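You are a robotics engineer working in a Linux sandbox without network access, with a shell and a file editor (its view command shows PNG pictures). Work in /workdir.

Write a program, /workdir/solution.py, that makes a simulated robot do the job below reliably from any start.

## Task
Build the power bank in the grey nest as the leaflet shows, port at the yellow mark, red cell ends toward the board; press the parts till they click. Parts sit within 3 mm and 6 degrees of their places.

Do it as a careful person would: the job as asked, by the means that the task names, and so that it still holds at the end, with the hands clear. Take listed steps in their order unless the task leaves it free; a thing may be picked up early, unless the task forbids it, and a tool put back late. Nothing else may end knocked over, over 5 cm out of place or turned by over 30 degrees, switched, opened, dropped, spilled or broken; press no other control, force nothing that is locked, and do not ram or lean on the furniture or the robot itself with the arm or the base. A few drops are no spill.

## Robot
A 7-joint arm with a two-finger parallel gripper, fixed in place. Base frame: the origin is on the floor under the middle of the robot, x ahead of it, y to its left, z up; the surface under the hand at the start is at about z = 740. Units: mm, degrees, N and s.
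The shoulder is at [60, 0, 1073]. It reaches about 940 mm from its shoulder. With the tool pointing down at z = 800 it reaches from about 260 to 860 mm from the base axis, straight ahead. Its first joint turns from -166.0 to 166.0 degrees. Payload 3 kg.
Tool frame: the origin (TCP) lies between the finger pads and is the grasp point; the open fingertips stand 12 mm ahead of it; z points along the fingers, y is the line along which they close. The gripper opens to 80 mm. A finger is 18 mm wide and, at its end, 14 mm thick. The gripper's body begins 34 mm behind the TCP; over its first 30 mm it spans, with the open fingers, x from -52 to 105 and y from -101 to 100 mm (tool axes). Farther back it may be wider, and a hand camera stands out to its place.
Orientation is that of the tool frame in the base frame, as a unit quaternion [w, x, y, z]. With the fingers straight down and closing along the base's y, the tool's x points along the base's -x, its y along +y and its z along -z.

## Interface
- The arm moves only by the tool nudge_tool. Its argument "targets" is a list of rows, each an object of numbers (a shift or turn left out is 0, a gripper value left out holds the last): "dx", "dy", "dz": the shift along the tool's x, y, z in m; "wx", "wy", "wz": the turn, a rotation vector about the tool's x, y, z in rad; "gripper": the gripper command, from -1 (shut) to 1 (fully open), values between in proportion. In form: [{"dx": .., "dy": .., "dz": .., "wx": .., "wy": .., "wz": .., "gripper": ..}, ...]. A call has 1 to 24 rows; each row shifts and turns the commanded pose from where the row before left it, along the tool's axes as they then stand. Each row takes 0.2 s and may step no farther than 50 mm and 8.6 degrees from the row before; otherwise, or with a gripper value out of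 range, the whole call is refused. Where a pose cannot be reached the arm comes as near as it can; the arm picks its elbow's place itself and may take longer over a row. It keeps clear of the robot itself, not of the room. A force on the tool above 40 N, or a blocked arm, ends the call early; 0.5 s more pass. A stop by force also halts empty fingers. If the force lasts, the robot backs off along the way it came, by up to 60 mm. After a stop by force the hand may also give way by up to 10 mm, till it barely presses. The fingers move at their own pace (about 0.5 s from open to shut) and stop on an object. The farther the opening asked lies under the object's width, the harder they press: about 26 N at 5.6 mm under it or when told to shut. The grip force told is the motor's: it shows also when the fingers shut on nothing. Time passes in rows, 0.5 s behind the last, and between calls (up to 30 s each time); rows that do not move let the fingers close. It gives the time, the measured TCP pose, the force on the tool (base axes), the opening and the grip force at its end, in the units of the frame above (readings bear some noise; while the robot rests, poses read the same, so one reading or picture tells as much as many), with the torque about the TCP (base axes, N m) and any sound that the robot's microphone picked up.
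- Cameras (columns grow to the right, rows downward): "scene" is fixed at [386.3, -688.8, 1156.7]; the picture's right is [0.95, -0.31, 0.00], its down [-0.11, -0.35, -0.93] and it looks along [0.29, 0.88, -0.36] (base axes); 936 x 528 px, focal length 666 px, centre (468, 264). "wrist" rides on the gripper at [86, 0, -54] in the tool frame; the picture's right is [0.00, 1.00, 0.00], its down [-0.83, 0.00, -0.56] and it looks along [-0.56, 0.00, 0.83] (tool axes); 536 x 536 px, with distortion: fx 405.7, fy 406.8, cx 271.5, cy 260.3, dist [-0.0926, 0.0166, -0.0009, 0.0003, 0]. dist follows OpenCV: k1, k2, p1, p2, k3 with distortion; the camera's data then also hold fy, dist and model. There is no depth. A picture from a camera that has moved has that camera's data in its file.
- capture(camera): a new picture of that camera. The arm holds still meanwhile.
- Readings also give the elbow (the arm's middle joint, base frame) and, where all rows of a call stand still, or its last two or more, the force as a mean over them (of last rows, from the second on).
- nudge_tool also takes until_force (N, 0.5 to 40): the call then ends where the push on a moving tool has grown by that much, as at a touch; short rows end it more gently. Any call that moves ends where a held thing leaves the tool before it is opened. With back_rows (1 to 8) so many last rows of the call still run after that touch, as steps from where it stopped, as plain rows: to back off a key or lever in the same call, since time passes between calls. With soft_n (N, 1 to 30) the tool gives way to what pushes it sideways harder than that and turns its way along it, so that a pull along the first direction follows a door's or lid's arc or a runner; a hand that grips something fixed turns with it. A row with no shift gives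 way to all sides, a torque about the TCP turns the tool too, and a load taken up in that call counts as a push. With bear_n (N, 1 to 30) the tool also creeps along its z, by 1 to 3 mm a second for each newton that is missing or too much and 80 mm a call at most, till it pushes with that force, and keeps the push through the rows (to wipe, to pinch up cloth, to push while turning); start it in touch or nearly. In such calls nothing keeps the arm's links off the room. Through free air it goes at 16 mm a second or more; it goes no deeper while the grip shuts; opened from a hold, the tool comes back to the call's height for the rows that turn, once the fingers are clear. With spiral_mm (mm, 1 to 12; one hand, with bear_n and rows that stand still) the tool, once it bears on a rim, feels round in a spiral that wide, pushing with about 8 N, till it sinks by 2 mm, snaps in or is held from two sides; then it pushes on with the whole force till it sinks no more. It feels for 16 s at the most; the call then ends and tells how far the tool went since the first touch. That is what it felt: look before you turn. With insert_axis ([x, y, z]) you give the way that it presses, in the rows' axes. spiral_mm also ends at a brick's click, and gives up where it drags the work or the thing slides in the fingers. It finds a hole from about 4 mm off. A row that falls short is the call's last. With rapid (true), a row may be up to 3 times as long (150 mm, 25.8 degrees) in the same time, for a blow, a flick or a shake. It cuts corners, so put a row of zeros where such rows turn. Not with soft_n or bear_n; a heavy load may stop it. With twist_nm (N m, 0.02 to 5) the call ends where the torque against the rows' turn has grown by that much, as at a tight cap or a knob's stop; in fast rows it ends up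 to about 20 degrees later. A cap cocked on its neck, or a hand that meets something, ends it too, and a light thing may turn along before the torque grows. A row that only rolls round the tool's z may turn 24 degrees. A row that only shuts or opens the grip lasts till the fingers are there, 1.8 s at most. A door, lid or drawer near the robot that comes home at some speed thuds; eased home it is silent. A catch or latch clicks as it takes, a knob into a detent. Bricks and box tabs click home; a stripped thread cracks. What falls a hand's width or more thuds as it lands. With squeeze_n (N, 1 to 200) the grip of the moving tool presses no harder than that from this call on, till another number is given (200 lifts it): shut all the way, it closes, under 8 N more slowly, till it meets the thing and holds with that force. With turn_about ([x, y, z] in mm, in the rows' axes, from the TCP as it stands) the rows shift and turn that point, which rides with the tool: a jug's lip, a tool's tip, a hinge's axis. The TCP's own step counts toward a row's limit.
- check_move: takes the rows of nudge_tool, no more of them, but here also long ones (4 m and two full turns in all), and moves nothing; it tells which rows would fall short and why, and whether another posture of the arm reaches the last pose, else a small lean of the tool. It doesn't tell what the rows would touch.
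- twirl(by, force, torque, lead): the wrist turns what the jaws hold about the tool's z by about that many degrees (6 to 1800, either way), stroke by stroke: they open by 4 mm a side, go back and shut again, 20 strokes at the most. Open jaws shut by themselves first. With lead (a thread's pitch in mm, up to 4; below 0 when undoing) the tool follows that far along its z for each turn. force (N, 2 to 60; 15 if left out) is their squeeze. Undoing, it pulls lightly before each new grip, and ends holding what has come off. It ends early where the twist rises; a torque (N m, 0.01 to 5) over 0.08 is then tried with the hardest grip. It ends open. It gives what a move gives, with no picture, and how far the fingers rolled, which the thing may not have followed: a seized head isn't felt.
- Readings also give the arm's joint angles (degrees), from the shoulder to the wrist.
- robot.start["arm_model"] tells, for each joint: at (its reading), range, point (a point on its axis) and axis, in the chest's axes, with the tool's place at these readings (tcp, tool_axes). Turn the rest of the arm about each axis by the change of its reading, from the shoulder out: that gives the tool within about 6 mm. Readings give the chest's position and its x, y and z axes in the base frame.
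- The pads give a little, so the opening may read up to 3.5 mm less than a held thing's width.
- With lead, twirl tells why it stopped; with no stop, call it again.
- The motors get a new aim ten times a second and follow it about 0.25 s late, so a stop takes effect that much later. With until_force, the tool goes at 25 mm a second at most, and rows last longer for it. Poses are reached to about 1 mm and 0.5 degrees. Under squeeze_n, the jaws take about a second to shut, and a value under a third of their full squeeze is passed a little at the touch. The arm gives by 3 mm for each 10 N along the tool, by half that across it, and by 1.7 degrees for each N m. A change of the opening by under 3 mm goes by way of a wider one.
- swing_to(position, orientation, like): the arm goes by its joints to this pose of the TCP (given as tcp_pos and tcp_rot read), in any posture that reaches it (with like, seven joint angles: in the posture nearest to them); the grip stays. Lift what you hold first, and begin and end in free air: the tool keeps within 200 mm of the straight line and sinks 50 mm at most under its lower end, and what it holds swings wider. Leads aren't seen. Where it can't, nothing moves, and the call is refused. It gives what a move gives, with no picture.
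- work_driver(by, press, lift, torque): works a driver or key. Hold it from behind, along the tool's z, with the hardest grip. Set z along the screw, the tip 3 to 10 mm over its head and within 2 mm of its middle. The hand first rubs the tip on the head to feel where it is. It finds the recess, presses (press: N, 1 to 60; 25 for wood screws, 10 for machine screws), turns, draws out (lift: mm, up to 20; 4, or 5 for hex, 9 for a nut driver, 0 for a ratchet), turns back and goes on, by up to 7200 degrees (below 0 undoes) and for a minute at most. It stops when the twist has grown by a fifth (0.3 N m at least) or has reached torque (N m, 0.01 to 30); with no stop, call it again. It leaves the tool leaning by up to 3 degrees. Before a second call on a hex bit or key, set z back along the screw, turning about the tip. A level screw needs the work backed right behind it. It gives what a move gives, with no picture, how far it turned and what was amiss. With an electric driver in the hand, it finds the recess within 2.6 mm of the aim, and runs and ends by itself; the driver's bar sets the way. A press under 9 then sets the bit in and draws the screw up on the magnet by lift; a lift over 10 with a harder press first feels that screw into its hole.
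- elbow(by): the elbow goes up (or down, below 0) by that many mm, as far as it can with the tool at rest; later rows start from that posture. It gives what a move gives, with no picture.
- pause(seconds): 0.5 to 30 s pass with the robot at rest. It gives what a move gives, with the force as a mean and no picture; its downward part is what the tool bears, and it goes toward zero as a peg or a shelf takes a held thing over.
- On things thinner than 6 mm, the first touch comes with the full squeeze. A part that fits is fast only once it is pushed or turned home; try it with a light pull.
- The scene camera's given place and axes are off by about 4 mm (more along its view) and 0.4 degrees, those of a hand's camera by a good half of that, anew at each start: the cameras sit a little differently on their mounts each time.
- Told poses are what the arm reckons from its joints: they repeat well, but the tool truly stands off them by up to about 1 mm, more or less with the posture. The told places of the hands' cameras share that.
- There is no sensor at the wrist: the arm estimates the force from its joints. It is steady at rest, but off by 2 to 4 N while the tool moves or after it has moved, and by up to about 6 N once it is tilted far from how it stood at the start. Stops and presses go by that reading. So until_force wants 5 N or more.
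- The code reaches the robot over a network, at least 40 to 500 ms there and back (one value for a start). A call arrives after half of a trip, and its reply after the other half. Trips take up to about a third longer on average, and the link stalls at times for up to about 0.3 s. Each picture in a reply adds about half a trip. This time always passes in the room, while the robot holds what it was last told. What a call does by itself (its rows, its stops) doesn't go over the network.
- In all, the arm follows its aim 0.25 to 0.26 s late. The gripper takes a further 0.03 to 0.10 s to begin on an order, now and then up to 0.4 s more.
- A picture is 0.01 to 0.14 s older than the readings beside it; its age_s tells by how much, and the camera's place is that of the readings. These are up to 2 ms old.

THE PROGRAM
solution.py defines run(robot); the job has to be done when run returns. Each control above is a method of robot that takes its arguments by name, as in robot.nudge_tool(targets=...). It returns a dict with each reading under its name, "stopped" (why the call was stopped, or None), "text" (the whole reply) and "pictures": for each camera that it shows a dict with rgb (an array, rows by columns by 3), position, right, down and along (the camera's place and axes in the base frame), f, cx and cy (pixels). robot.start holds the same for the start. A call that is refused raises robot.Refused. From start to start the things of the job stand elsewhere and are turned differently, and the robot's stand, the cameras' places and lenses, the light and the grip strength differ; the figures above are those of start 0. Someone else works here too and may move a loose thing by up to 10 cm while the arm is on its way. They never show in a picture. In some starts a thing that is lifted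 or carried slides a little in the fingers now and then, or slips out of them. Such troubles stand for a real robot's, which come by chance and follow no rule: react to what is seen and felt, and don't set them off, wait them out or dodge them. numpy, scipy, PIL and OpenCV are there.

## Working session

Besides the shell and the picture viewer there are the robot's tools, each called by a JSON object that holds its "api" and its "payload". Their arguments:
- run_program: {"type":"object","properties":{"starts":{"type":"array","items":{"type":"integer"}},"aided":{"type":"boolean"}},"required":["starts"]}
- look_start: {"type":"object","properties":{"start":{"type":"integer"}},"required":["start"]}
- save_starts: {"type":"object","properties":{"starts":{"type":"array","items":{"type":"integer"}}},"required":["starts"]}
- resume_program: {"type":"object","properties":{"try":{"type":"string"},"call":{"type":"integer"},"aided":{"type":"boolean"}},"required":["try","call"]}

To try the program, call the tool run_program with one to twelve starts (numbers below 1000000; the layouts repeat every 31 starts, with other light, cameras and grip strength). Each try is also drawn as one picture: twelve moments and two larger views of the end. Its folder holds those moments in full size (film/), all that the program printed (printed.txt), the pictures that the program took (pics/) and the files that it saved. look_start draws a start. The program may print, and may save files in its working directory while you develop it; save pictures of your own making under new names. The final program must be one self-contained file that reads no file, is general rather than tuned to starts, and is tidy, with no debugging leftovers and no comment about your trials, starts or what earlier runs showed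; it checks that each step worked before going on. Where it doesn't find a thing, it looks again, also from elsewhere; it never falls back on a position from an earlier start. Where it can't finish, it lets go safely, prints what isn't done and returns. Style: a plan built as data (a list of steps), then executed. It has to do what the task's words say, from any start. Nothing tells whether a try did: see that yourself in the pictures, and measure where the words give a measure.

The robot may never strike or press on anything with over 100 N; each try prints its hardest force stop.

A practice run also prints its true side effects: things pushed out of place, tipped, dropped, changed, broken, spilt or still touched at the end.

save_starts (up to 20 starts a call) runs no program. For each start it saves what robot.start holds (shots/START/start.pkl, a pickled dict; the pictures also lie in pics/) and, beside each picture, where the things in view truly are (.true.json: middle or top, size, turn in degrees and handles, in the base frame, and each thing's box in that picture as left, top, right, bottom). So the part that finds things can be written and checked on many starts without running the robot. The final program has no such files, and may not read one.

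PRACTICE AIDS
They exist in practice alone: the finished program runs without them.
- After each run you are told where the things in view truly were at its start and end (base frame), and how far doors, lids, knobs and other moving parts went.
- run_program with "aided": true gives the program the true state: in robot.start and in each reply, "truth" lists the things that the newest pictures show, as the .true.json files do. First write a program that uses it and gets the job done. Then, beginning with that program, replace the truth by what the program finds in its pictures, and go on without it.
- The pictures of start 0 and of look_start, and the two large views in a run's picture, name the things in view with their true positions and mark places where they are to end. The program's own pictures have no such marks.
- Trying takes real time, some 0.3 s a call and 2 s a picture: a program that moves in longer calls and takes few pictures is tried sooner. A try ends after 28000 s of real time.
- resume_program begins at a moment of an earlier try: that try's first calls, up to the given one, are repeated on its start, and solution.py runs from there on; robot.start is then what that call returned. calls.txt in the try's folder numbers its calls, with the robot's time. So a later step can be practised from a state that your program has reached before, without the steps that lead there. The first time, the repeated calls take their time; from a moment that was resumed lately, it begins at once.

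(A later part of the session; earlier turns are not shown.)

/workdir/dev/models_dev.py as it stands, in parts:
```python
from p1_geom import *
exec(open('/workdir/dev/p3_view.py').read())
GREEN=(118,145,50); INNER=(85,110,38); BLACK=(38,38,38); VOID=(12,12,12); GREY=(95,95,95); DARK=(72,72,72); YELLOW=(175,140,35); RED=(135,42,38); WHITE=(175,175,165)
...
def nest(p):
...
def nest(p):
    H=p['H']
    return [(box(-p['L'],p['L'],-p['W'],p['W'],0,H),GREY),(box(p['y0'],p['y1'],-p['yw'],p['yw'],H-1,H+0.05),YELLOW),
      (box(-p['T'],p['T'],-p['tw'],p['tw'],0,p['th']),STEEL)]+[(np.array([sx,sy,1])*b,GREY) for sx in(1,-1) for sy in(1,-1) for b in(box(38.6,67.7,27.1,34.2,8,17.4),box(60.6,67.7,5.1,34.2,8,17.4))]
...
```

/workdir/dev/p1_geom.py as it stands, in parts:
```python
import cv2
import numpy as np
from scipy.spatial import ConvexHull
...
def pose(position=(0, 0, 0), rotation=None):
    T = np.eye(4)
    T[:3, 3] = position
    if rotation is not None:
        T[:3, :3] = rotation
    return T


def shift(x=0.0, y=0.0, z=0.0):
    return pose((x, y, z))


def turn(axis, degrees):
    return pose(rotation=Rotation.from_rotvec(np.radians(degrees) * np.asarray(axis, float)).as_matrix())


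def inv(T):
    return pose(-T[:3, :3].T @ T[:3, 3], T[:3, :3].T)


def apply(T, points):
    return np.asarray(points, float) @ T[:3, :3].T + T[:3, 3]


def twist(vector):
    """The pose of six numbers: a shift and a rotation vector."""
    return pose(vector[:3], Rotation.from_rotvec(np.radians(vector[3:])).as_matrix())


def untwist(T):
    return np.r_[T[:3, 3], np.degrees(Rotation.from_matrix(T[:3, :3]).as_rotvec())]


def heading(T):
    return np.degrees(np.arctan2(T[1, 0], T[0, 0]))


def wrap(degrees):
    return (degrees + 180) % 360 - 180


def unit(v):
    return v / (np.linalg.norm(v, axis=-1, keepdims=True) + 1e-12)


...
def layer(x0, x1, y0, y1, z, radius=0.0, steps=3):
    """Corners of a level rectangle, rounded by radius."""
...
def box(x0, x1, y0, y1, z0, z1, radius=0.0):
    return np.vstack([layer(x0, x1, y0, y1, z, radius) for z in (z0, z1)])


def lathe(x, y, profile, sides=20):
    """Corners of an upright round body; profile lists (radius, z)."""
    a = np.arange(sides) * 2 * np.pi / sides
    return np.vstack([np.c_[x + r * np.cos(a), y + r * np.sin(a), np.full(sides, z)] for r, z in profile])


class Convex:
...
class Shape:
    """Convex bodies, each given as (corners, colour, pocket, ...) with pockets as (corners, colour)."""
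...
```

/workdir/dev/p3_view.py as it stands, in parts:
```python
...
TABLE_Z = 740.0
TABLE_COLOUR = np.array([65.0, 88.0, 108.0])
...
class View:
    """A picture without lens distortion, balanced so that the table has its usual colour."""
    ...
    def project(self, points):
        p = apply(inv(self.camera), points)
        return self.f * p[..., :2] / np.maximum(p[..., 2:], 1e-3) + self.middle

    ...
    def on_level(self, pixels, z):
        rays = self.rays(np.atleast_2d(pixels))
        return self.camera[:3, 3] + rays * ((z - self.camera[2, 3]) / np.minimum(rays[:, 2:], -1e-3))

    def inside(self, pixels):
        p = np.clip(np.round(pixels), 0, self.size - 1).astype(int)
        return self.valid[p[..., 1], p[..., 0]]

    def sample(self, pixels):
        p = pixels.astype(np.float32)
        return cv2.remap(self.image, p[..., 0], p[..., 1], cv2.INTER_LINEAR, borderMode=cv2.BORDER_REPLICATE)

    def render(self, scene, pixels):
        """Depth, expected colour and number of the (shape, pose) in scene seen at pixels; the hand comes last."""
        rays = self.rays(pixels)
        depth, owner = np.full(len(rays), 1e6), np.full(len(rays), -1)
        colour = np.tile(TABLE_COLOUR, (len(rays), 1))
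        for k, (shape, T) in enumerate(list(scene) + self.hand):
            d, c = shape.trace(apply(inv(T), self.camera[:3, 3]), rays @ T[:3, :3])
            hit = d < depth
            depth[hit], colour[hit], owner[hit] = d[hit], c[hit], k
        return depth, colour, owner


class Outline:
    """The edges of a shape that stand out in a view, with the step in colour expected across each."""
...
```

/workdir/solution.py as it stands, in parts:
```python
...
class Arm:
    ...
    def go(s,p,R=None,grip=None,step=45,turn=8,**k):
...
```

View /workdir/dev/a.png

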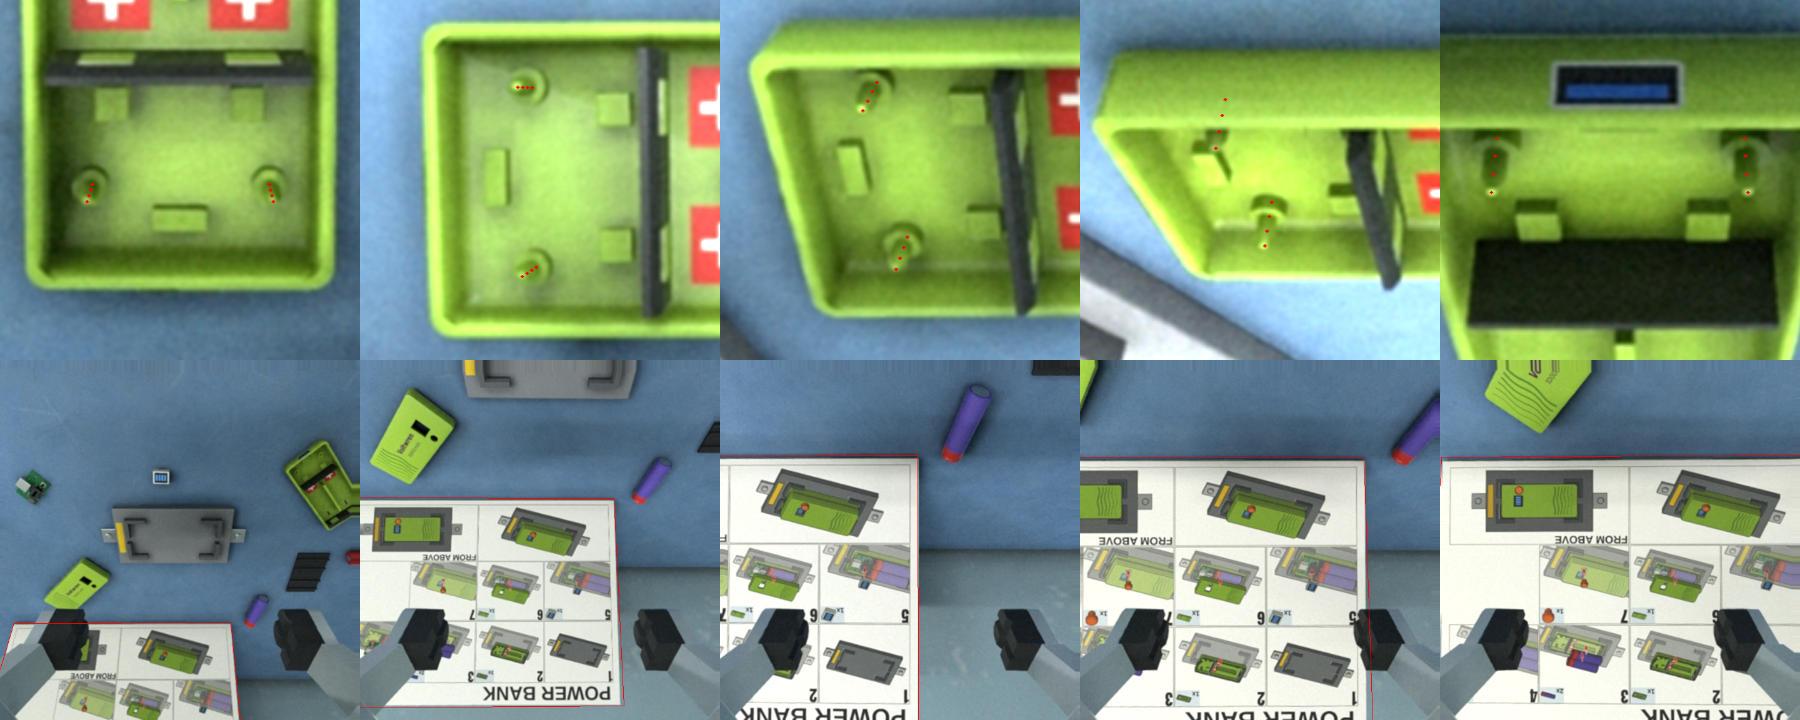

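```bash
cd /workdir/dev; cat > p2_parts.py <<'E'
# ---------------------------------------------------------------- what the things look like
# Each has z = 0 at its foot (the cell at its axis) and x toward its port end or red end.

GREEN, DARK_GREEN, BOARD_GREEN, MIRROR = (98, 122, 45), (30, 36, 20), (32, 78, 48), (45, 70, 55)
BLACK, VOID, GREY, STEEL, WHITE = (40, 40, 40), (5, 5, 5), (90, 90, 90), (135, 137, 135), (175, 175, 165)
YELLOW, RED, PURPLE, ORANGE, BLUE = (175, 140, 35), (135, 42, 38), (72, 52, 120), (155, 85, 42), (75, 130, 180)


def both_sides(corners):
    return [corners, corners * [1, -1, 1]]


def along_x(profile, sides):
    return apply(turn(Y, 90), lathe(0, 0, profile, sides))


def shell_body(*levels):
    return np.vstack([layer(inset - 59.9, 59.9 - inset, inset - 26.4, 26.4 - inset, z, 3.9 - inset / 2)
                      for z, inset in levels])


BRACKETS = [half * [s, 1, 1] for s in (1, -1)
            for arm in (box(38.6, 67.7, 27.1, 34.2, 8, 17.4), box(60.6, 67.7, 5.1, 34.2, 8, 17.4))
            for half in both_sides(arm)]
NEST = Shape([(box(-83.6, 83.6, -47.7, 47.7, 0, 9.2), GREY), (box(72, 81.1, -26.1, 26.1, 8, 9.25), YELLOW),
              (box(-105.3, 105.3, -11.5, 11.5, 0, 3.4), GREY), *[(b, GREY) for b in BRACKETS]])
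DIVIDERS = [np.vstack([box(20.2, 23.3, -22, 22, 2, 15), layer(21.5, 23.3, -22, 22, 17.7)]),
            np.vstack([box(-54, -50.3, -22, 22, 2, 15), layer(-54, -51.6, -22, 22, 17.7)])]
RIB = box(-40, 10, -1.4, 1.4, 2, 13.1)
LOWER = Shape([(shell_body((0, 1.6), (1.6, 0), (13.2, 0), (13.85, 0.65)), GREEN,
                (box(-57.6, 57.6, -24, 24, 2.95, 13.85, 2), GREEN)),
               (RIB, GREEN), *[(d, BLACK) for d in DIVIDERS],
               *[(b, colour) for mark, colour in [(box(4.75, 16.6, 5.25, 19.35, 2, 3), RED),
                                                  (box(6.7, 14.7, 11.3, 13.3, 2, 3.05), WHITE),
                                                  (box(9.7, 11.7, 8.3, 16.3, 2, 3.05), WHITE),
                                                  (box(-44.7, -36.9, 11.4, 13.2, 2, 3), BLACK)]
                 for b in both_sides(mark)]])
CELL = Shape([(along_x([(9.6, -34.7), (10.4, -33.9), (10.4, 22.2)], 32), PURPLE),
              (along_x([(10.4, 22.2), (10.4, 33.7), (9.6, 34.5)], 32), RED),
              (along_x([(8.1, -34.75), (8.1, -34)], 16), (100, 105, 108))])
BOARD = Shape([(box(-15.5, 12.3, -21.9, 21.9, 0, 1.2, 1), BOARD_GREEN,
                *[(hole, BOARD_GREEN) for hole in both_sides(lathe(4.4, 16, [(2.15, -0.01), (2.15, 1.2)], 12))]),
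               (box(1.5, 15.75, -6.95, 6.95, 1.2, 8.95), MIRROR), (box(1.5, 15.75, -6.95, 6.95, 8.95, 9.05), STEEL),
               (box(-12.05, -3.1, -8.4, 8.4, 1.2, 9.3), BLACK, (box(-9.3, -5.8, -5.3, 5.3, 3, 9.3), VOID)),
               (box(-11.5, -5.6, -19.5, -13.5, 1.2, 4.4), MIRROR), (box(-11.5, -5.6, -19.5, -13.5, 4.4, 4.5), STEEL),
               (lathe(-8.55, -16.5, [(1.55, 4.5), (1.55, 12.15)], 8), BLACK),
               (box(-12.9, -5.2, 12.05, 19.75, 1.2, 5.5), (60, 60, 62))])
DISPLAY = Shape([(box(-8.05, 8.05, -10.05, 10.05, 6, 13.8), (85, 88, 84)),
                 (box(-8.05, 8.05, -10.05, 10.05, 13.8, 13.9), WHITE), (box(-6.5, 6.5, -8, 8, 13, 13.95), BLACK),
                 *[(box(-4, 4, y - 1.25, y + 1.25, 13, 14), BLUE) for y in (-5.3, -1.77, 1.77, 5.3)],
                 (box(-1.27, 1.27, -5, 5, 0, 6), (60, 55, 25))])
UPPER = Shape([(shell_body((4.8, 0), (17.2, 0), (18.4, 1.2)), GREEN,
                (box(25.85, 39.45, -8.33, 8.33, 4, 18.4), DARK_GREEN),
                (lathe(31.7, -16.55, [(4.15, 4), (4.15, 18.4)]), DARK_GREEN))])
BUTTON = Shape([(lathe(0, 0, [(6.5, 8.5), (6.5, 12.7), (5.8, 13.4)], 24), ORANGE),
                (lathe(0, 0, [(3.73, 0), (3.73, 8.5)], 16), ORANGE)])


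def solid(*bodies):
    return [Convex(corners, GREY) for corners in bodies]


@dataclass
class Grip:
    """The pads close along axis on a width, centred on point; the fingertips go bite past it."""
    axis: np.ndarray
    width: float
    point: tuple
    bite: float
    fitting: bool = True


@dataclass
class Kind:
    """A kind of part. gap is how far above its seat it may be let go, already guided."""
    colour: str
    shape: Shape
    solids: list
    grips: list
    gap: float
    symmetries: list
    rests: list
    round_about: int = -1


UPRIGHT = [np.eye(4)]
KINDS = {
    "lower shell": Kind(
        "green", LOWER,
        solid(box(-60, 60, -26.5, 26.5, 0, 3), *both_sides(box(-60, 60, 24, 26.5, 0, 14)),
              box(57.5, 60, -26.5, 26.5, 0, 14), box(-60, -57.5, -26.5, 26.5, 0, 14), RIB, *DIVIDERS,
              *both_sides(lathe(44.4, 16, [(1.8, 3), (1.8, 12.8)], 6))),
        [Grip(Y, 53, (x, 0, 9), 5) for x in (0, -15, 15)], 1.0, UPRIGHT, UPRIGHT),
    "cell": Kind(
        "purple", CELL, solid(along_x([(10.5, -35), (10.5, 35)], 16)),
        [Grip(X, 70, (0, 0, 0), 0)] + [Grip(Y, 21, (x, 0, 0), 5, False) for x in (0, -18, 18)],
        7.0, [turn(X, a) for a in range(0, 360, 3)], [shift(z=10.5)], round_about=0),
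    "board": Kind(
        "dark green", BOARD,
        solid(box(-15.5, 12.3, -22, 22, 0, 1.4), box(1.5, 15.8, -7, 7, 0, 9.2), box(-12, -3.1, -8.4, 8.4, 0, 9.3),
              box(-11.5, -5.6, -19.5, -13.5, 0, 4.5), box(-10.2, -7, -18.1, -14.9, 0, 12.2),
              box(-13, -5.2, 12, 19.8, 0, 5.5)),
        [Grip(Y, 14, (7.3, 0, 6.5), 2.3)], 4.5, UPRIGHT, UPRIGHT),
    "display": Kind(
        "light blue", DISPLAY, solid(box(-8, 8, -10, 10, 6, 14), box(-1.3, 1.3, -5, 5, 0, 6)),
        [Grip(Y, 20, (0, 0, 11), 2)], 3.0, [np.eye(4), turn(Z, 180)], UPRIGHT),
    "upper shell": Kind(
        "green", UPPER, solid(box(-60, 60, -26.5, 26.5, 0, 18.4)),
        [Grip(Y, 53, (x, 0, 12), 5) for x in (0, -15, 15)], 1.0, UPRIGHT, UPRIGHT),
    "button": Kind(
        "orange", BUTTON, solid(lathe(0, 0, [(6.5, 8.5), (6.5, 13.5)], 12), lathe(0, 0, [(3.8, 0), (3.8, 8.5)], 8)),
        [Grip(turn(Z, a)[:3, 1], 13, (0, 0, 11), 1.8) for a in range(0, 180, 15)], 4.0,
        [turn(Z, a) for a in range(0, 360, 15)], UPRIGHT, round_about=2),
}

# ---------------------------------------------------------------- the plan


@dataclass
class Step:
    """Put a part at its seat (in the lower shell's frame) and press at these points of the part."""
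    label: str
    kind: str
    seat: np.ndarray
    presses: list


SHELL_IN_NEST = shift(z=9.1)
PLAN = [
    Step("lower shell into the nest", "lower shell", np.eye(4), [(-15, 0, 13.1)]),
    Step("first cell", "cell", shift(-15.05, 12.4, 13.3), [(0, 0, 10.5)]),
    Step("second cell", "cell", shift(-15.05, -12.4, 13.3), [(0, 0, 10.5)]),
    Step("circuit board", "board", shift(40.1, 0, 6), [(2, 1, 9.3)]),
    Step("display module", "display", shift(32.55, 0, 9.3), [(1, 0, 14)]),
    Step("upper shell", "upper shell", shift(0, 0, 9.3), [(0, 0, 18.4)]),
    Step("push button", "button", shift(31.7, -16.55, 19.2), [(0, 0, 13.4)]),
]

# ---------------------------------------------------------------- the hand (tool frame)

DOWN = pose(rotation=np.diag([-1.0, 1, -1]))
MOUNT = shift(85.7, 0, -54.9) @ turn(Y, -34.2) @ turn(Z, 90)
TIP = 12.0


def surface(corners, spacing):
    """Points all over a body given by two layers of four corners."""
    sides = corners[1] - corners[0], corners[3] - corners[0], corners[4] - corners[0]
    u, v, w = np.meshgrid(*[np.linspace(0, 1, int(np.linalg.norm(s) / spacing) + 2) for s in sides])
    outer = (u % 1 == 0) | (v % 1 == 0) | (w % 1 == 0)
    u, v, w = u[outer, None], v[outer, None], w[outer, None]
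    low, high = [(c[0] * (1 - u) + c[1] * u) * (1 - v) + (c[3] * (1 - u) + c[2] * u) * v
                 for c in (corners[:4], corners[4:])]
    return low * (1 - w) + high * w


FINGER_SHANK = np.vstack([layer(-9, 9, 8, 15.5, -5), layer(-10.5, 10.5, 10, 28, -25)])
FINGER_POINTS = np.vstack([surface(box(-9, 9, 0, 14, -5, TIP), 2.5), surface(FINGER_SHANK, 6),
                           surface(box(-10.5, 10.5, 0, 28, -36, -25), 8)])
BODY_POINTS = np.vstack([surface(np.vstack([layer(-22, 22, -101, 101, -34), layer(-32, 32, -101, 101, -120)]), 16),
                         surface(box(-52, -25, -50, 50, -105, -56), 16),
                         apply(MOUNT, surface(box(-14, 14, -14, 14, -28, 3), 12)),
                         surface(box(-75, 75, -75, 75, -270, -125), 50)])
FINGER = Shape([(b, (58, 58, 58)) for b in (box(-9, 9, -0.1, 8.3, -5.6, 11.3), box(-9, 9, 8.3, 15.5, -5.6, 11.3),
                                            FINGER_SHANK, box(-11, 11, 13, 30, -45, -22))])


def hand_points(opening):
    return np.vstack([*both_sides(FINGER_POINTS + Y * opening / 2), BODY_POINTS])


def fingers(tool, opening):
    return [(FINGER, tool @ side @ shift(y=opening / 2)) for side in (np.eye(4), turn(Z, 180))]


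E
cat > p4_find.py <<'E'


def robust(errors, scale):
    return 1 / (1 + (errors / scale) ** 2)


def solve(errors_of, weights, spread, x, scale):
    """A few robust Gauss-Newton steps; spread says how far each unknown is expected to be from zero."""
    for _ in range(4):
        errors = errors_of(x)
        slopes = np.stack([errors_of(x + 0.01 * d) - errors for d in np.eye(len(x))], axis=1) / 0.01
        w = weights * robust(errors, scale)
        x = x - np.linalg.solve(slopes.T @ (w[:, None] * slopes) + np.diag(spread ** -2.0),
                                slopes.T @ (w * errors) + x / spread ** 2)
    return x


def evidence(outlines):
    """Weights of the edge points; the errors of one view go together, so their sum is limited."""
    return np.concatenate([o.weights * min(8, 500 / max(o.weights.sum(), 1)) for o in outlines])


def agreement(outlines, T):
    hits = np.concatenate([(o.weights > 0) & (np.abs(o.errors(T)) < 1) for o in outlines])
    return hits.sum() / max(len(hits), 20)


def fit(views, shape, T, spread, others=(), axes=np.eye(4), reaches=(6, 3, 2), start=None):
    """Moves a shape from T till its edges lie on the pictures'; spread holds six freedoms along axes.

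    Returns the pose and the share of the edges that agree with it.
    """
    pivot = pose(apply(T, shape.centre), axes[:3, :3])
    rest = inv(pivot) @ T

    def moved(x):
        return pivot @ twist(x) @ rest

    x = np.zeros(6) if start is None else untwist(inv(pivot) @ start @ inv(rest))
    for reach in reaches:
        outlines = [o for o in (Outline(v, shape, moved(x), others) for v in views) if len(o.points)]
        if not outlines:
            return T, 0.0
        for o in outlines:
            o.search(moved(x), reach)
        x = solve(lambda x: np.concatenate([o.errors(moved(x)) for o in outlines]),
                  evidence(outlines), np.array(spread, float), x, reach / 4)
    return moved(x), agreement(outlines, moved(x))


def calibrate(views, nest):
    """Finds the nest and the camera's error on its mount from views all round the nest."""
    spread = np.array([20, 20, 0.7, 0.1, 0.1, 10, 3, 3, 6, 0.4, 0.4, 0.4])
    x = np.zeros(12)

    def settle(x):
        for view in views:
            view.camera = view.told @ twist(x[6:])
        return nest @ twist(x[:6])

    for reach in (20, 12, 7, 4, 3, 2):
        T = settle(x)
        outlines = [o for o in (Outline(v, NEST, T) for v in views) if len(o.points)]
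        for o in outlines:
            o.search(T, reach)
        x = solve(lambda x: np.concatenate([o.errors(T) for T in [settle(x)] for o in outlines]),
                  evidence(outlines), spread, x, reach / 4)
    return settle(x), twist(x[6:]), agreement(outlines, settle(x))


def tone(colours):
    level = colours.mean(-1, keepdims=True) + 15
    return np.concatenate([(colours + 15) / level, 0.35 * np.log(level)], axis=-1)


def unlikeness(a, b):
    return np.minimum(np.linalg.norm(a - b, axis=-1), 0.45)


def match(view, shape, T, slack, others=()):
    """Slides the shape's picture by up to slack mm. Returns how well it explains the view, and the slide."""
    corners = view.project(apply(T, shape.corners))
    low, high = corners.min(0), corners.max(0)
    step = np.sqrt(np.prod(high - low) / 350)
    pixels = np.stack(np.meshgrid(*[np.arange(a + step / 2, b, step) for a, b in zip(low, high)]), -1).reshape(-1, 2)
    _, colour, owner = view.render([(shape, T), *others], pixels)
    own = (owner == 0) & view.inside(pixels)
    if own.sum() < 20:
        return -1.0, np.zeros(2)
    scale = view.f / np.linalg.norm(T[:3, 3] - view.camera[:3, 3])
    slides = scale * slack * np.stack(np.meshgrid(*[np.linspace(-1, 1, 13)] * 2), -1).reshape(-1, 2)
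    seen = tone(view.sample(slides[:, None] + pixels[own]))
    gain = (unlikeness(seen, tone(TABLE_COLOUR)) - unlikeness(seen, tone(colour[own]))).sum(1)
    return gain.max() * (step / scale) ** 2, slides[gain.argmax()]


def colour_mask(view, name):
    r, g, b = np.moveaxis(view.image + 4, -1, 0)
    mask = {
        "green": lambda: (b < 0.72 * g) & (r > 0.62 * g) & (r < 0.98 * g),
        "dark green": lambda: (r < 0.72 * g) & (b < 0.9 * g) & (b > r),
        "purple": lambda: (r > 1.04 * g) & (b > 1.3 * g),
        "orange": lambda: (g < 0.72 * r) & (g > 0.42 * r) & (b < 0.75 * g),
        "yellow": lambda: (g < 0.95 * r) & (g > 0.7 * r) & (b < 0.55 * g),
        "light blue": lambda: (g - cv2.medianBlur(np.clip(g, 0, 255).astype(np.uint8), 61) > 18) & (b > 0.85 * g),
        "white": lambda: (r > 85) & (b < 1.12 * r) & (b > 0.72 * r) & (g < 1.15 * r),
        "black": lambda: (g < 52) & (b < 1.25 * r) & (b > 0.85 * r) & (g < 1.2 * r),
        "table": lambda: (b > 1.25 * r) & (b > 1.08 * g) & (g > 1.1 * r),
    }[name]()
    return mask & view.valid & ~view.covered(view.hand, 9)


def blobs(view, name, z, smallest, largest, hidden=()):
    """Outlines, on the level z, of the patches of a colour whose area in square mm lies in a range."""
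    mask = (colour_mask(view, name) & ~view.covered(hidden, 5)).astype(np.uint8)
    mask = cv2.morphologyEx(mask, cv2.MORPH_CLOSE, np.ones((5, 5), np.uint8))
    found = []
    for contour in cv2.findContours(mask, cv2.RETR_EXTERNAL, cv2.CHAIN_APPROX_NONE)[0]:
        if cv2.contourArea(contour) > 8:
            outline = view.on_level(contour[:, 0].astype(float), z)[:, :2].astype(np.float32)
            if smallest < cv2.contourArea(outline) < largest and np.linalg.norm(outline.mean(0)) < 1150:
                found.append(outline)
    return found


def middle_of(outline):
    return np.array(cv2.minAreaRect(outline)[0])


def locate(view, shape, rests, spot, slack, others=(), yaws=range(0, 360, 15), spread=(10, 10, 0.7, 0.2, 0.2, 15)):
    """The best pose of a shape lying near a spot on the table: (pose, agreement, explained area)."""
    tried = []
    for rest in rests:
        centre = apply(rest, shape.centre)
        middle = np.array([*spot, TABLE_Z + centre[2]])
        for yaw in yaws:
            T = shift(*spot, TABLE_Z) @ turn(Z, yaw) @ shift(-centre[0], -centre[1]) @ rest
            gain, slide = match(view, shape, T, slack, others)
            tried.append((gain, pose(view.on_level(view.project(middle) + slide, middle[2])[0] - middle) @ T))
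    tried.sort(key=lambda t: -t[0])
    results = []
    for gain, T in tried[:4]:
        if gain > 0.5 * tried[0][0]:
            T, agrees = fit([view], shape, T, spread, others, reaches=(8, 5, 3, 2))
            results.append((T, agrees, match(view, shape, T, 0.3, others)[0]))
    return max(results, key=lambda r: r[1] * r[2], default=(None, 0.0, 0.0))


def find_leaflet(views):
    """The leaflet's stand as (shape, pose), from the line where its white sheet meets the table."""
    points = []
    for view in views:
        white = cv2.morphologyEx(colour_mask(view, "white").astype(np.uint8), cv2.MORPH_OPEN, np.ones((3, 3)))
        _, labels, stats, _ = cv2.connectedComponentsWithStats(white)
        sheet = (stats[labels, cv2.CC_STAT_AREA] > 1500) & (labels > 0)
        rows, columns = np.nonzero(sheet[6:] & ~sheet[5:-1] & colour_mask(view, "table")[:-6])
        points.append(view.on_level(np.c_[columns, rows + 5.5], TABLE_Z)[:, :2])
    points = np.vstack(points)
    points = points[np.linalg.norm(points, axis=1) < 1300]
    if len(points) < 60:
        return None
    best = np.zeros(len(points), bool)
    for a, b in points[np.random.default_rng(0).integers(len(points), size=(500, 2))]:
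        near = np.abs((points - a) @ (unit(b - a)[::-1] * [1, -1])) < 3
        if np.linalg.norm(b - a) > 120 and near.sum() > best.sum():
            best = near
    if best.sum() < 60:
        return None
    centre = points[best].mean(0)
    away = np.linalg.svd(points[best] - centre, full_matrices=False)[2][1]
    T = shift(*centre, TABLE_Z) @ turn(Z, np.degrees(np.arctan2(*(away * np.sign(away @ centre))[::-1])))
    left, right = np.percentile((points[best] - centre) @ T[:2, 1], [0.5, 99.5])
    left, right = min(left, right - 420) - 5, max(right, left + 420) + 5
    return Shape([(np.vstack([layer(-1, 195, left, right, 0), layer(133, 140, left, right, 267)]), WHITE)]), T


E
python3 - <<'E'
s=open('p3_view.py').read()
s=s.replace('''    def render(self, scene''','''    def covered(self, scene, rim):
        """Mask of the pixels that the (shape, pose) in scene take up, widened by rim pixels."""
        mask = np.zeros(self.valid.shape, np.uint8)
        for shape, T in scene:
            for body, _ in shape.bodies:
                corners = apply(T, body.corners)
                corners = corners[apply(inv(self.camera), corners)[:, 2] > 10]
                if len(corners) > 2:
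                    cv2.fillConvexPoly(mask, cv2.convexHull(self.project(corners).astype(np.int32)), 1)
        return cv2.dilate(mask, np.ones((rim, rim), np.uint8)) > 0

    def render(self, scene''')
open('p3_view.py','w').write(s)
s=open('p1_geom.py').read()
s=s.replace("import cv2\n","from dataclasses import dataclass\n\nimport cv2\n",1)
open('p1_geom.py','w').write(s+"\n\n")
E
cat > p5_arm.py <<'E'
# ---------------------------------------------------------------- the arm

YAW_RANGE = (-108, 198)
LONGEST_REACH = 716.0


class Unfinished(Exception):
    """The job cannot go on."""


def attitude(yaw, lean=(0, 0)):
    """The tool pointing down, turned by yaw and then leant by a level rotation vector."""
    return twist([0, 0, 0, *lean, 0]) @ turn(Z, yaw) @ DOWN


def lean_of(tool):
    axis = np.cross(-Z, tool[:3, 2])
    return unit(axis)[:2] * np.degrees(np.arctan2(np.linalg.norm(axis), -tool[2, 2]))


def raised(T, height):
    return shift(z=height) @ T


class Arm:
    def __init__(self, robot):
        self.robot = robot
        self.shoulder = np.array(robot.start["chest position"]) + robot.start["arm_model"]["point"][1]
        self.camera_error = np.eye(4)
        self.bias = np.zeros(3)
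        self.clicks = 0
        self.note(robot.start)
        self.view_of(robot.start["pictures"]["wrist"])

    def note(self, reply):
        w, x, y, z = reply["tcp_rot"]
        self.told = np.array(reply["tcp_pos"])
        self.tool = pose(self.told + self.bias, Rotation.from_quat([x, y, z, w]).as_matrix())
        self.opening, self.force = reply["opening"], np.array(reply["force"])
        self.stopped = reply["stopped"]
        self.clicks += "click" in reply["text"]

    def view_of(self, picture):
        view = View(picture)
        self.tool = view.tool = view.told @ inv(MOUNT)
        self.bias = self.tool[:3, 3] - self.told
        view.camera = view.told @ self.camera_error
        view.hand = fingers(self.tool, self.opening)
        return view

    def look(self):
        return self.view_of(self.robot.capture(camera="wrist")["pictures"]["wrist"])

    def bearing(self, position):
        x, y = position[:2] - self.shoulder[:2]
        return np.degrees(np.arctan2(y, x))

    def wrist_turn(self, tool):
        """The tool's yaw against the direction in which the arm stretches."""
        yaw = heading(inv(attitude(0, lean_of(tool)) @ inv(DOWN)) @ tool @ inv(DOWN))
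        return wrap(yaw - self.bearing(tool[:3, 3]) - 45) + 45

    def stretch(self, tool):
        """Distance from the shoulder to the wrist."""
        offset = tool[:3, 3] - 207 * tool[:3, 2] - self.shoulder
        along = offset @ tool[:3, 2]
        return np.hypot(along, np.sqrt(offset @ offset - along ** 2) - 88)

    def reaches(self, tool, spare=0.0):
        return (280 < self.stretch(tool) < LONGEST_REACH - spare
                and YAW_RANGE[0] + spare < self.wrist_turn(tool) < YAW_RANGE[1] - spare)

    def between(self, a, b, step=45.0):
        """Poses from a to b, turning the way that the wrist can."""
        yaws = [self.wrist_turn(T) + self.bearing(T[:3, 3]) for T in (a, b)]
        first, last = [np.r_[T[:3, 3], yaw, lean_of(T)] for T, yaw in zip((a, b), yaws)]
        change = last - first
        count = max(np.linalg.norm(change[:3]) / step, (abs(change[3]) + np.linalg.norm(change[4:])) / 8, 1)
        return [pose(v[:3]) @ attitude(v[3], v[4:]) for v in np.linspace(first, last, int(np.ceil(count)) + 1)[1:]]

    def follow(self, poses, opening=None, still=3, **options):
        """Goes through the poses; tells whether nothing stopped it."""
        rows = []
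        for a, b in zip([self.tool] + poses, poses):
            v = untwist(inv(a) @ b)
            rows.append(dict(zip(("dx", "dy", "dz", "wx", "wy", "wz"),
                                 map(float, np.r_[v[:3] / 1000, np.radians(v[3:])]))))
        rows += [{"dx": 0.0} for _ in range(still)]
        if opening is not None:
            rows[0]["gripper"] = float(np.clip(opening / 40 - 1, -1, 1))
        for i in range(0, len(rows), 24):
            self.note(self.robot.nudge_tool(targets=rows[i:i + 24], **options))
            if self.stopped:
                return False
        return True

    def move(self, goal, step=45.0, **options):
        return self.follow(self.between(self.tool, goal, step), **options)

    def trim(self, goal, tolerance=0.3):
        """Corrects what the arm's friction leaves of a move."""
        for _ in range(5):
            error = untwist(inv(goal @ shift(z=TIP)) @ self.tool @ shift(z=TIP))
            level = (goal[:3, :3] @ error[:3]) * [1, 1, 0.4]
            if np.linalg.norm(level) < tolerance and np.abs(error[3:]).max() < 0.4:
                break
            if not self.move(goal):
                return False
        return True

    def grip(self, opening, **options):
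        self.follow([], opening, still=4, **options)


E
cat > p6_job.py <<'E'
# ---------------------------------------------------------------- the job

AREAS = {"green": (900, 14000), "purple": (250, 3500), "dark green": (120, 2500), "light blue": (60, 900),
         "orange": (40, 600)}
CARRY_HEIGHT = 34.0
PRESS_FORCE = 30.0


class Retry(Exception):
    """A part is not where or how it should be; it has to be looked for again."""


@dataclass(eq=False)
class Part:
    name: str
    pose: np.ndarray

    @property
    def kind(self):
        return KINDS[self.name]

    @property
    def centre(self):
        return apply(self.pose, self.kind.shape.centre)


def distance(points, obstacles):
    """Least distance of points from the (bodies, pose) in obstacles and from the table."""
    least = points[:, 2].min() - TABLE_Z
    for bodies, T in obstacles:
        local = apply(inv(T), points)
        for body in bodies:
            near = local[((local - body.centre) ** 2).sum(1) < (body.radius + 15) ** 2]
            if len(near):
                least = min(least, (near @ body.planes[:, :3].T + body.planes[:, 3]).max(1).min())
    return least


def bodies_of(shape):
    return [body for body, _ in shape.bodies]


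def freedoms(kind, T, axes, spread):
    """The spread for a fit, with a round part's turn about its own axis held."""
    spread = np.array(spread, float)
    if kind.round_about >= 0:
        spread[3 + np.abs(axes[:3, :3].T @ T[:3, kind.round_about]).argmax()] = 0.1
    return spread


class Job:
    def __init__(self, robot):
        self.arm = Arm(robot)
        self.nest = self.base = self.leaflet = None
        self.loose, self.fitted, self.clutter = [], [], []
        self.held = self.in_hand = None

    # ---- what is known of the table

    def built(self):
        """The nest and the parts in it, as (shape, pose)."""
        return [(NEST, self.nest)] + [(p.kind.shape, p.pose) for p in self.fitted]

    def scenery(self, without=None):
        return self.built() + [(p.kind.shape, p.pose) for p in self.loose if p is not without]

    def obstacles(self, without=None):
        parts = [(p.kind.solids, p.pose) for p in self.fitted + self.loose if p is not without]
        return parts + [(bodies_of(NEST), self.nest)] + self.clutter

    def clear_of_leaflet(self, points):
        if self.leaflet is None:
            return True
        return distance(points[points[:, 2] > TABLE_Z + 6], [(bodies_of(self.leaflet[0]), self.leaflet[1])]) > 6

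    def load_points(self, opening):
        points = hand_points(opening)
        if self.held is not None:
            points = np.vstack([points] + [apply(self.in_hand, b.corners) for b in self.held.kind.solids])
        return points

    # ---- getting about

    def travel(self, goal, opening=None):
        """Lifts, crosses above everything on the table and comes down at goal."""
        arm = self.arm
        points = self.load_points(max(arm.opening, opening or 0))
        roof = max([TABLE_Z + CARRY_HEIGHT] + [apply(p.pose, p.kind.shape.corners)[:, 2].max() + 7
                                               for p in self.fitted])

        def lifted(T):
            return raised(T, max(0, roof - apply(T, points)[:, 2].min()))

        def drawn_in(T, by):
            return pose(-by * unit((T[:3, 3] - arm.shoulder) * [1, 1, 0])) @ T

        start, end = lifted(arm.tool), lifted(goal)
        for out, back in [(0, 0), (70, 0), (0, 70), (70, 70), (150, 150), (240, 240)]:
            stops = [start] + [drawn_in(T, by) for T, by in ((start, out), (end, back)) if by] + [end]
            path = [lifted(T) for a, b in zip(stops, stops[1:]) for T in arm.between(a, b, 40)]
            if all(arm.stretch(T) < LONGEST_REACH and self.clear_of_leaflet(apply(T, points)) for T in path[:-1]):
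                break
        if start[2, 3] - arm.tool[2, 3] > 2 and not arm.move(start, 15, still=0):
            raise Retry(arm.stopped)
        if not arm.follow(path + arm.between(end, goal, 15), opening):
            raise Retry(arm.stopped)

    def viewpoint(self, point, range_, turns=(0, 45, -45, 90, -90, 170), tilts=(0, -15, 12)):
        """A free pose from which the camera sees a point in the middle of its picture."""
        points = self.load_points(80)
        for extra in (0, 40, 90, 160):
            for tilt in tilts:
                for angle in turns:
                    R = turn(Z, self.arm.bearing(point) + angle) @ turn(Y, -tilt) @ DOWN
                    tool = pose(point - apply(R @ MOUNT, Z * (range_ + extra))) @ R
                    hand = apply(tool, points)
                    if self.arm.reaches(tool, 10) and hand[:, 2].min() > TABLE_Z + 45 and self.clear_of_leaflet(hand):
                        return tool
        return None

    def overview(self, bearing, radius=470, height=290):
        R = turn(Z, bearing) @ turn(Y, 12) @ DOWN
        self.travel(shift(*self.arm.shoulder[:2], TABLE_Z + height) @ turn(Z, bearing) @ shift(radius)
                    @ turn(Z, -bearing) @ R, 80)
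        return self.arm.look()

    # ---- finding things

    def survey(self):
        """Finds the leaflet, the nest and the parts, and calibrates the camera."""
        views = []
        for bearings, radius in (((-24, -2, 20, 42), 470), ((60, 30, 8, -14, -45), 400)):
            views += [self.overview(b, radius) for b in bearings]
            self.leaflet = find_leaflet(views)
            self.nest = self.find_nest(views)
            if self.nest is not None and self.leaflet is not None:
                break
        if self.nest is None:
            raise Unfinished("the nest was not found")
        close = []
        for range_, angle, tilt in [(230, 170, -10), (200, 90, 0), (200, 0, 15), (220, 0, -25), (200, -85, 0)]:
            tool = self.viewpoint(apply(self.nest, (0, 0, 9)), range_, (angle,), (tilt, tilt / 2, 0))
            if tool is not None:
                self.travel(tool)
                close.append(self.arm.look())
        self.nest, self.arm.camera_error, agrees = calibrate(close + views, self.nest)
        if agrees < 0.5:
            raise Unfinished("the nest could not be measured")
        self.base = self.nest @ SHELL_IN_NEST
        for view in views:
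            self.spot_parts(view, KINDS)
        self.spot_clutter(views)

    def find_nest(self, views):
        best, most = None, 0.0
        for view in views:
            for outline in blobs(view, "yellow", TABLE_Z + 9, 250, 900, [self.leaflet] if self.leaflet else []):
                _, _, axes = np.linalg.svd(outline - outline.mean(0), full_matrices=False)
                for flip in (0, 180):
                    T = (shift(*middle_of(outline), TABLE_Z) @ turn(Z, flip + np.degrees(np.arctan2(*axes[1, ::-1])))
                         @ shift(-76.5))
                    T, agrees = fit([view], NEST, T, (10, 10, 3, 0.2, 0.2, 10), reaches=(12, 8, 5, 3, 2))
                    merit = agrees * match(view, NEST, T, 0.3)[0]
                    if agrees > 0.5 and merit > most:
                        best, most = T, merit
        return None if best is None else shift(*best[:2, 3], TABLE_Z) @ turn(Z, heading(best))

    def spot_clutter(self, views):
        """Notes the low holders, to keep the fingertips off them."""
        hidden = self.scenery() + ([self.leaflet] if self.leaflet else [])
        for view in views:
            for colour in ("white", "black"):
                for outline in blobs(view, colour, TABLE_Z + 7, 700, 7000, hidden):
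                    hull = cv2.convexHull(outline)[:, 0]
                    corners = np.vstack([np.c_[hull, np.full(len(hull), TABLE_Z + z)] for z in (0, 9)])
                    self.clutter.append((solid(corners), np.eye(4)))

    def spot_parts(self, view, names):
        """Adds the parts of these kinds that the view shows and that are not known yet."""
        hidden = self.built()[1:] + ([self.leaflet] if self.leaflet else [])
        for colour in dict.fromkeys(KINDS[name].colour for name in names):
            for outline in blobs(view, colour, TABLE_Z + 10, *AREAS[colour], hidden):
                spot = middle_of(outline)
                if any(np.linalg.norm(p.centre[:2] - spot) < 15 and p.kind.colour == colour for p in self.loose):
                    continue
                guesses = [(name, *self.locate(view, name, spot)) for name in names if KINDS[name].colour == colour]
                name, T, agrees, _ = max(guesses, key=lambda g: g[2] * g[3])
                if agrees > 0.55:
                    self.remember(Part(name, T), agrees, view)

    def locate(self, view, name, spot):
        kind = KINDS[name]
        size = np.linalg.norm(kind.shape.high - kind.shape.low)
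        spread = (10, 10, 2, 1, 1, 15) if name == "cell" else (10, 10, 0.7, 0.2, 0.2, 15)
        yaws = [0] if name == "button" else range(0, 360 if name != "display" else 180, 15)
        return locate(view, kind.shape, kind.rests, spot, 4 + size / 10, self.built(), yaws, spread)

    def remember(self, part, agrees, view):
        same = [p for p in self.loose if np.linalg.norm(p.centre - part.centre) < 15 and p.name == part.name]
        if not same:
            self.loose.append(part)

    def search(self, name, last):
        """Looks for a loose part of a kind: round where it was last seen, then over the whole table."""
        def known():
            return [p for p in self.loose if p.name == name]

        if last is not None and not known():
            for turns in ((0, 45, -45), (90, -90, 170)):
                tool = self.viewpoint(np.array([*last[:2], TABLE_Z]), 300, turns)
                if tool is not None and not known():
                    self.travel(tool, 80)
                    self.spot_parts(self.arm.look(), [name])
        for bearing, radius, height in [(b, r, h) for r, h in ((470, 290), (590, 220), (340, 250))
                                        for b in (-42, -22, -2, 18, 38, 55)]:
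            if not known():
                self.spot_parts(self.overview(bearing, radius, height), [name])
        if not known():
            raise Unfinished(f"no loose {name} was found")
        return min(known(), key=lambda p: np.linalg.norm(p.centre - self.arm.shoulder))

    def measure(self, part, views, reaches=(8, 4, 2)):
        """Refines a loose part's pose; tells whether the newest view still shows it there."""
        frame = part.pose if part.name == "cell" else np.eye(4)
        spread = (5, 5, 2, 0.1, 4, 8) if part.name == "cell" else (5, 5, 0.6, 0.3, 0.3, 8)
        T, agrees = fit(views, part.kind.shape, part.pose, freedoms(part.kind, part.pose, frame, spread),
                        self.scenery(part), frame, reaches)
        if len(views) > 1:
            agrees = fit(views[-1:], part.kind.shape, T, [0.2] * 6, self.scenery(part), reaches=(2,))[1]
        if agrees > 0.5:
            part.pose = T
        return agrees > 0.5

    # ---- choosing how to hold a part

    def grasps(self, part):
        """Ways to take a part, the plainest first: (grip, tool pose, opening on the way in)."""
        options = []
        for number, grip in enumerate(part.kind.grips):
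            point, axis = apply(part.pose, grip.point), part.pose[:3, :3] @ grip.axis
            if abs(axis[2]) > 0.35:
                continue
            for across in (axis, -axis):
                down = unit(across * across[2] - Z)
                level = pose(point, np.c_[np.cross(across, down), across, down])
                twisted = abs(self.arm.wrist_turn(level) - 45) / 60
                options += [(abs(pitch) + 2.5 * abs(roll) + twisted + 0.5 * number * (part.name != "button"),
                             grip, level, pitch, roll)
                            for pitch in range(-52, 53, 4) for roll in (0, 4, -4, 8, -8, 12, -12, 16, -16)]
        others = self.obstacles(part)
        for _, grip, level, pitch, roll in sorted(options, key=lambda o: o[0]):
            tool = level @ turn(X, roll) @ turn(Y, pitch) @ shift(z=grip.bite - TIP)
            if not self.arm.reaches(tool, 6):
                continue
            for room in (12, 7):
                opening = min(80, grip.width + room)
                hand = apply(tool, hand_points(opening))
                if (distance(hand, others) > 2 and distance(hand, [(part.kind.solids, part.pose)]) > 0.5
                        and self.clear_of_leaflet(hand) and distance(hand - 15 * tool[:3, 2], others) > 2):
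                    yield grip, tool, opening
                    break

    def seating(self, step, in_hand, width):
        """How to bring a part held like this to its seat: (its pose there, gap at which to let go), or None."""
        kind = KINDS[step.kind]
        seats = [self.base @ step.seat @ S for S in kind.symmetries]
        tools = [seat @ inv(in_hand) for seat in seats]
        costs = [np.linalg.norm(lean_of(T)) + abs(self.arm.wrist_turn(T) - 80) / 40 for T in tools]
        points, obstacles = hand_points(min(80, width + 4)), self.obstacles()
        for k in np.argsort(costs)[:8]:
            hand = apply(tools[k], points)
            if self.arm.reaches(tools[k], 2) and self.clear_of_leaflet(hand):
                for gap in np.arange(0, kind.gap + 0.1, 0.5):
                    if distance(hand + gap * Z, obstacles) > 0.4:
                        return step.seat @ kind.symmetries[k], gap
        return None

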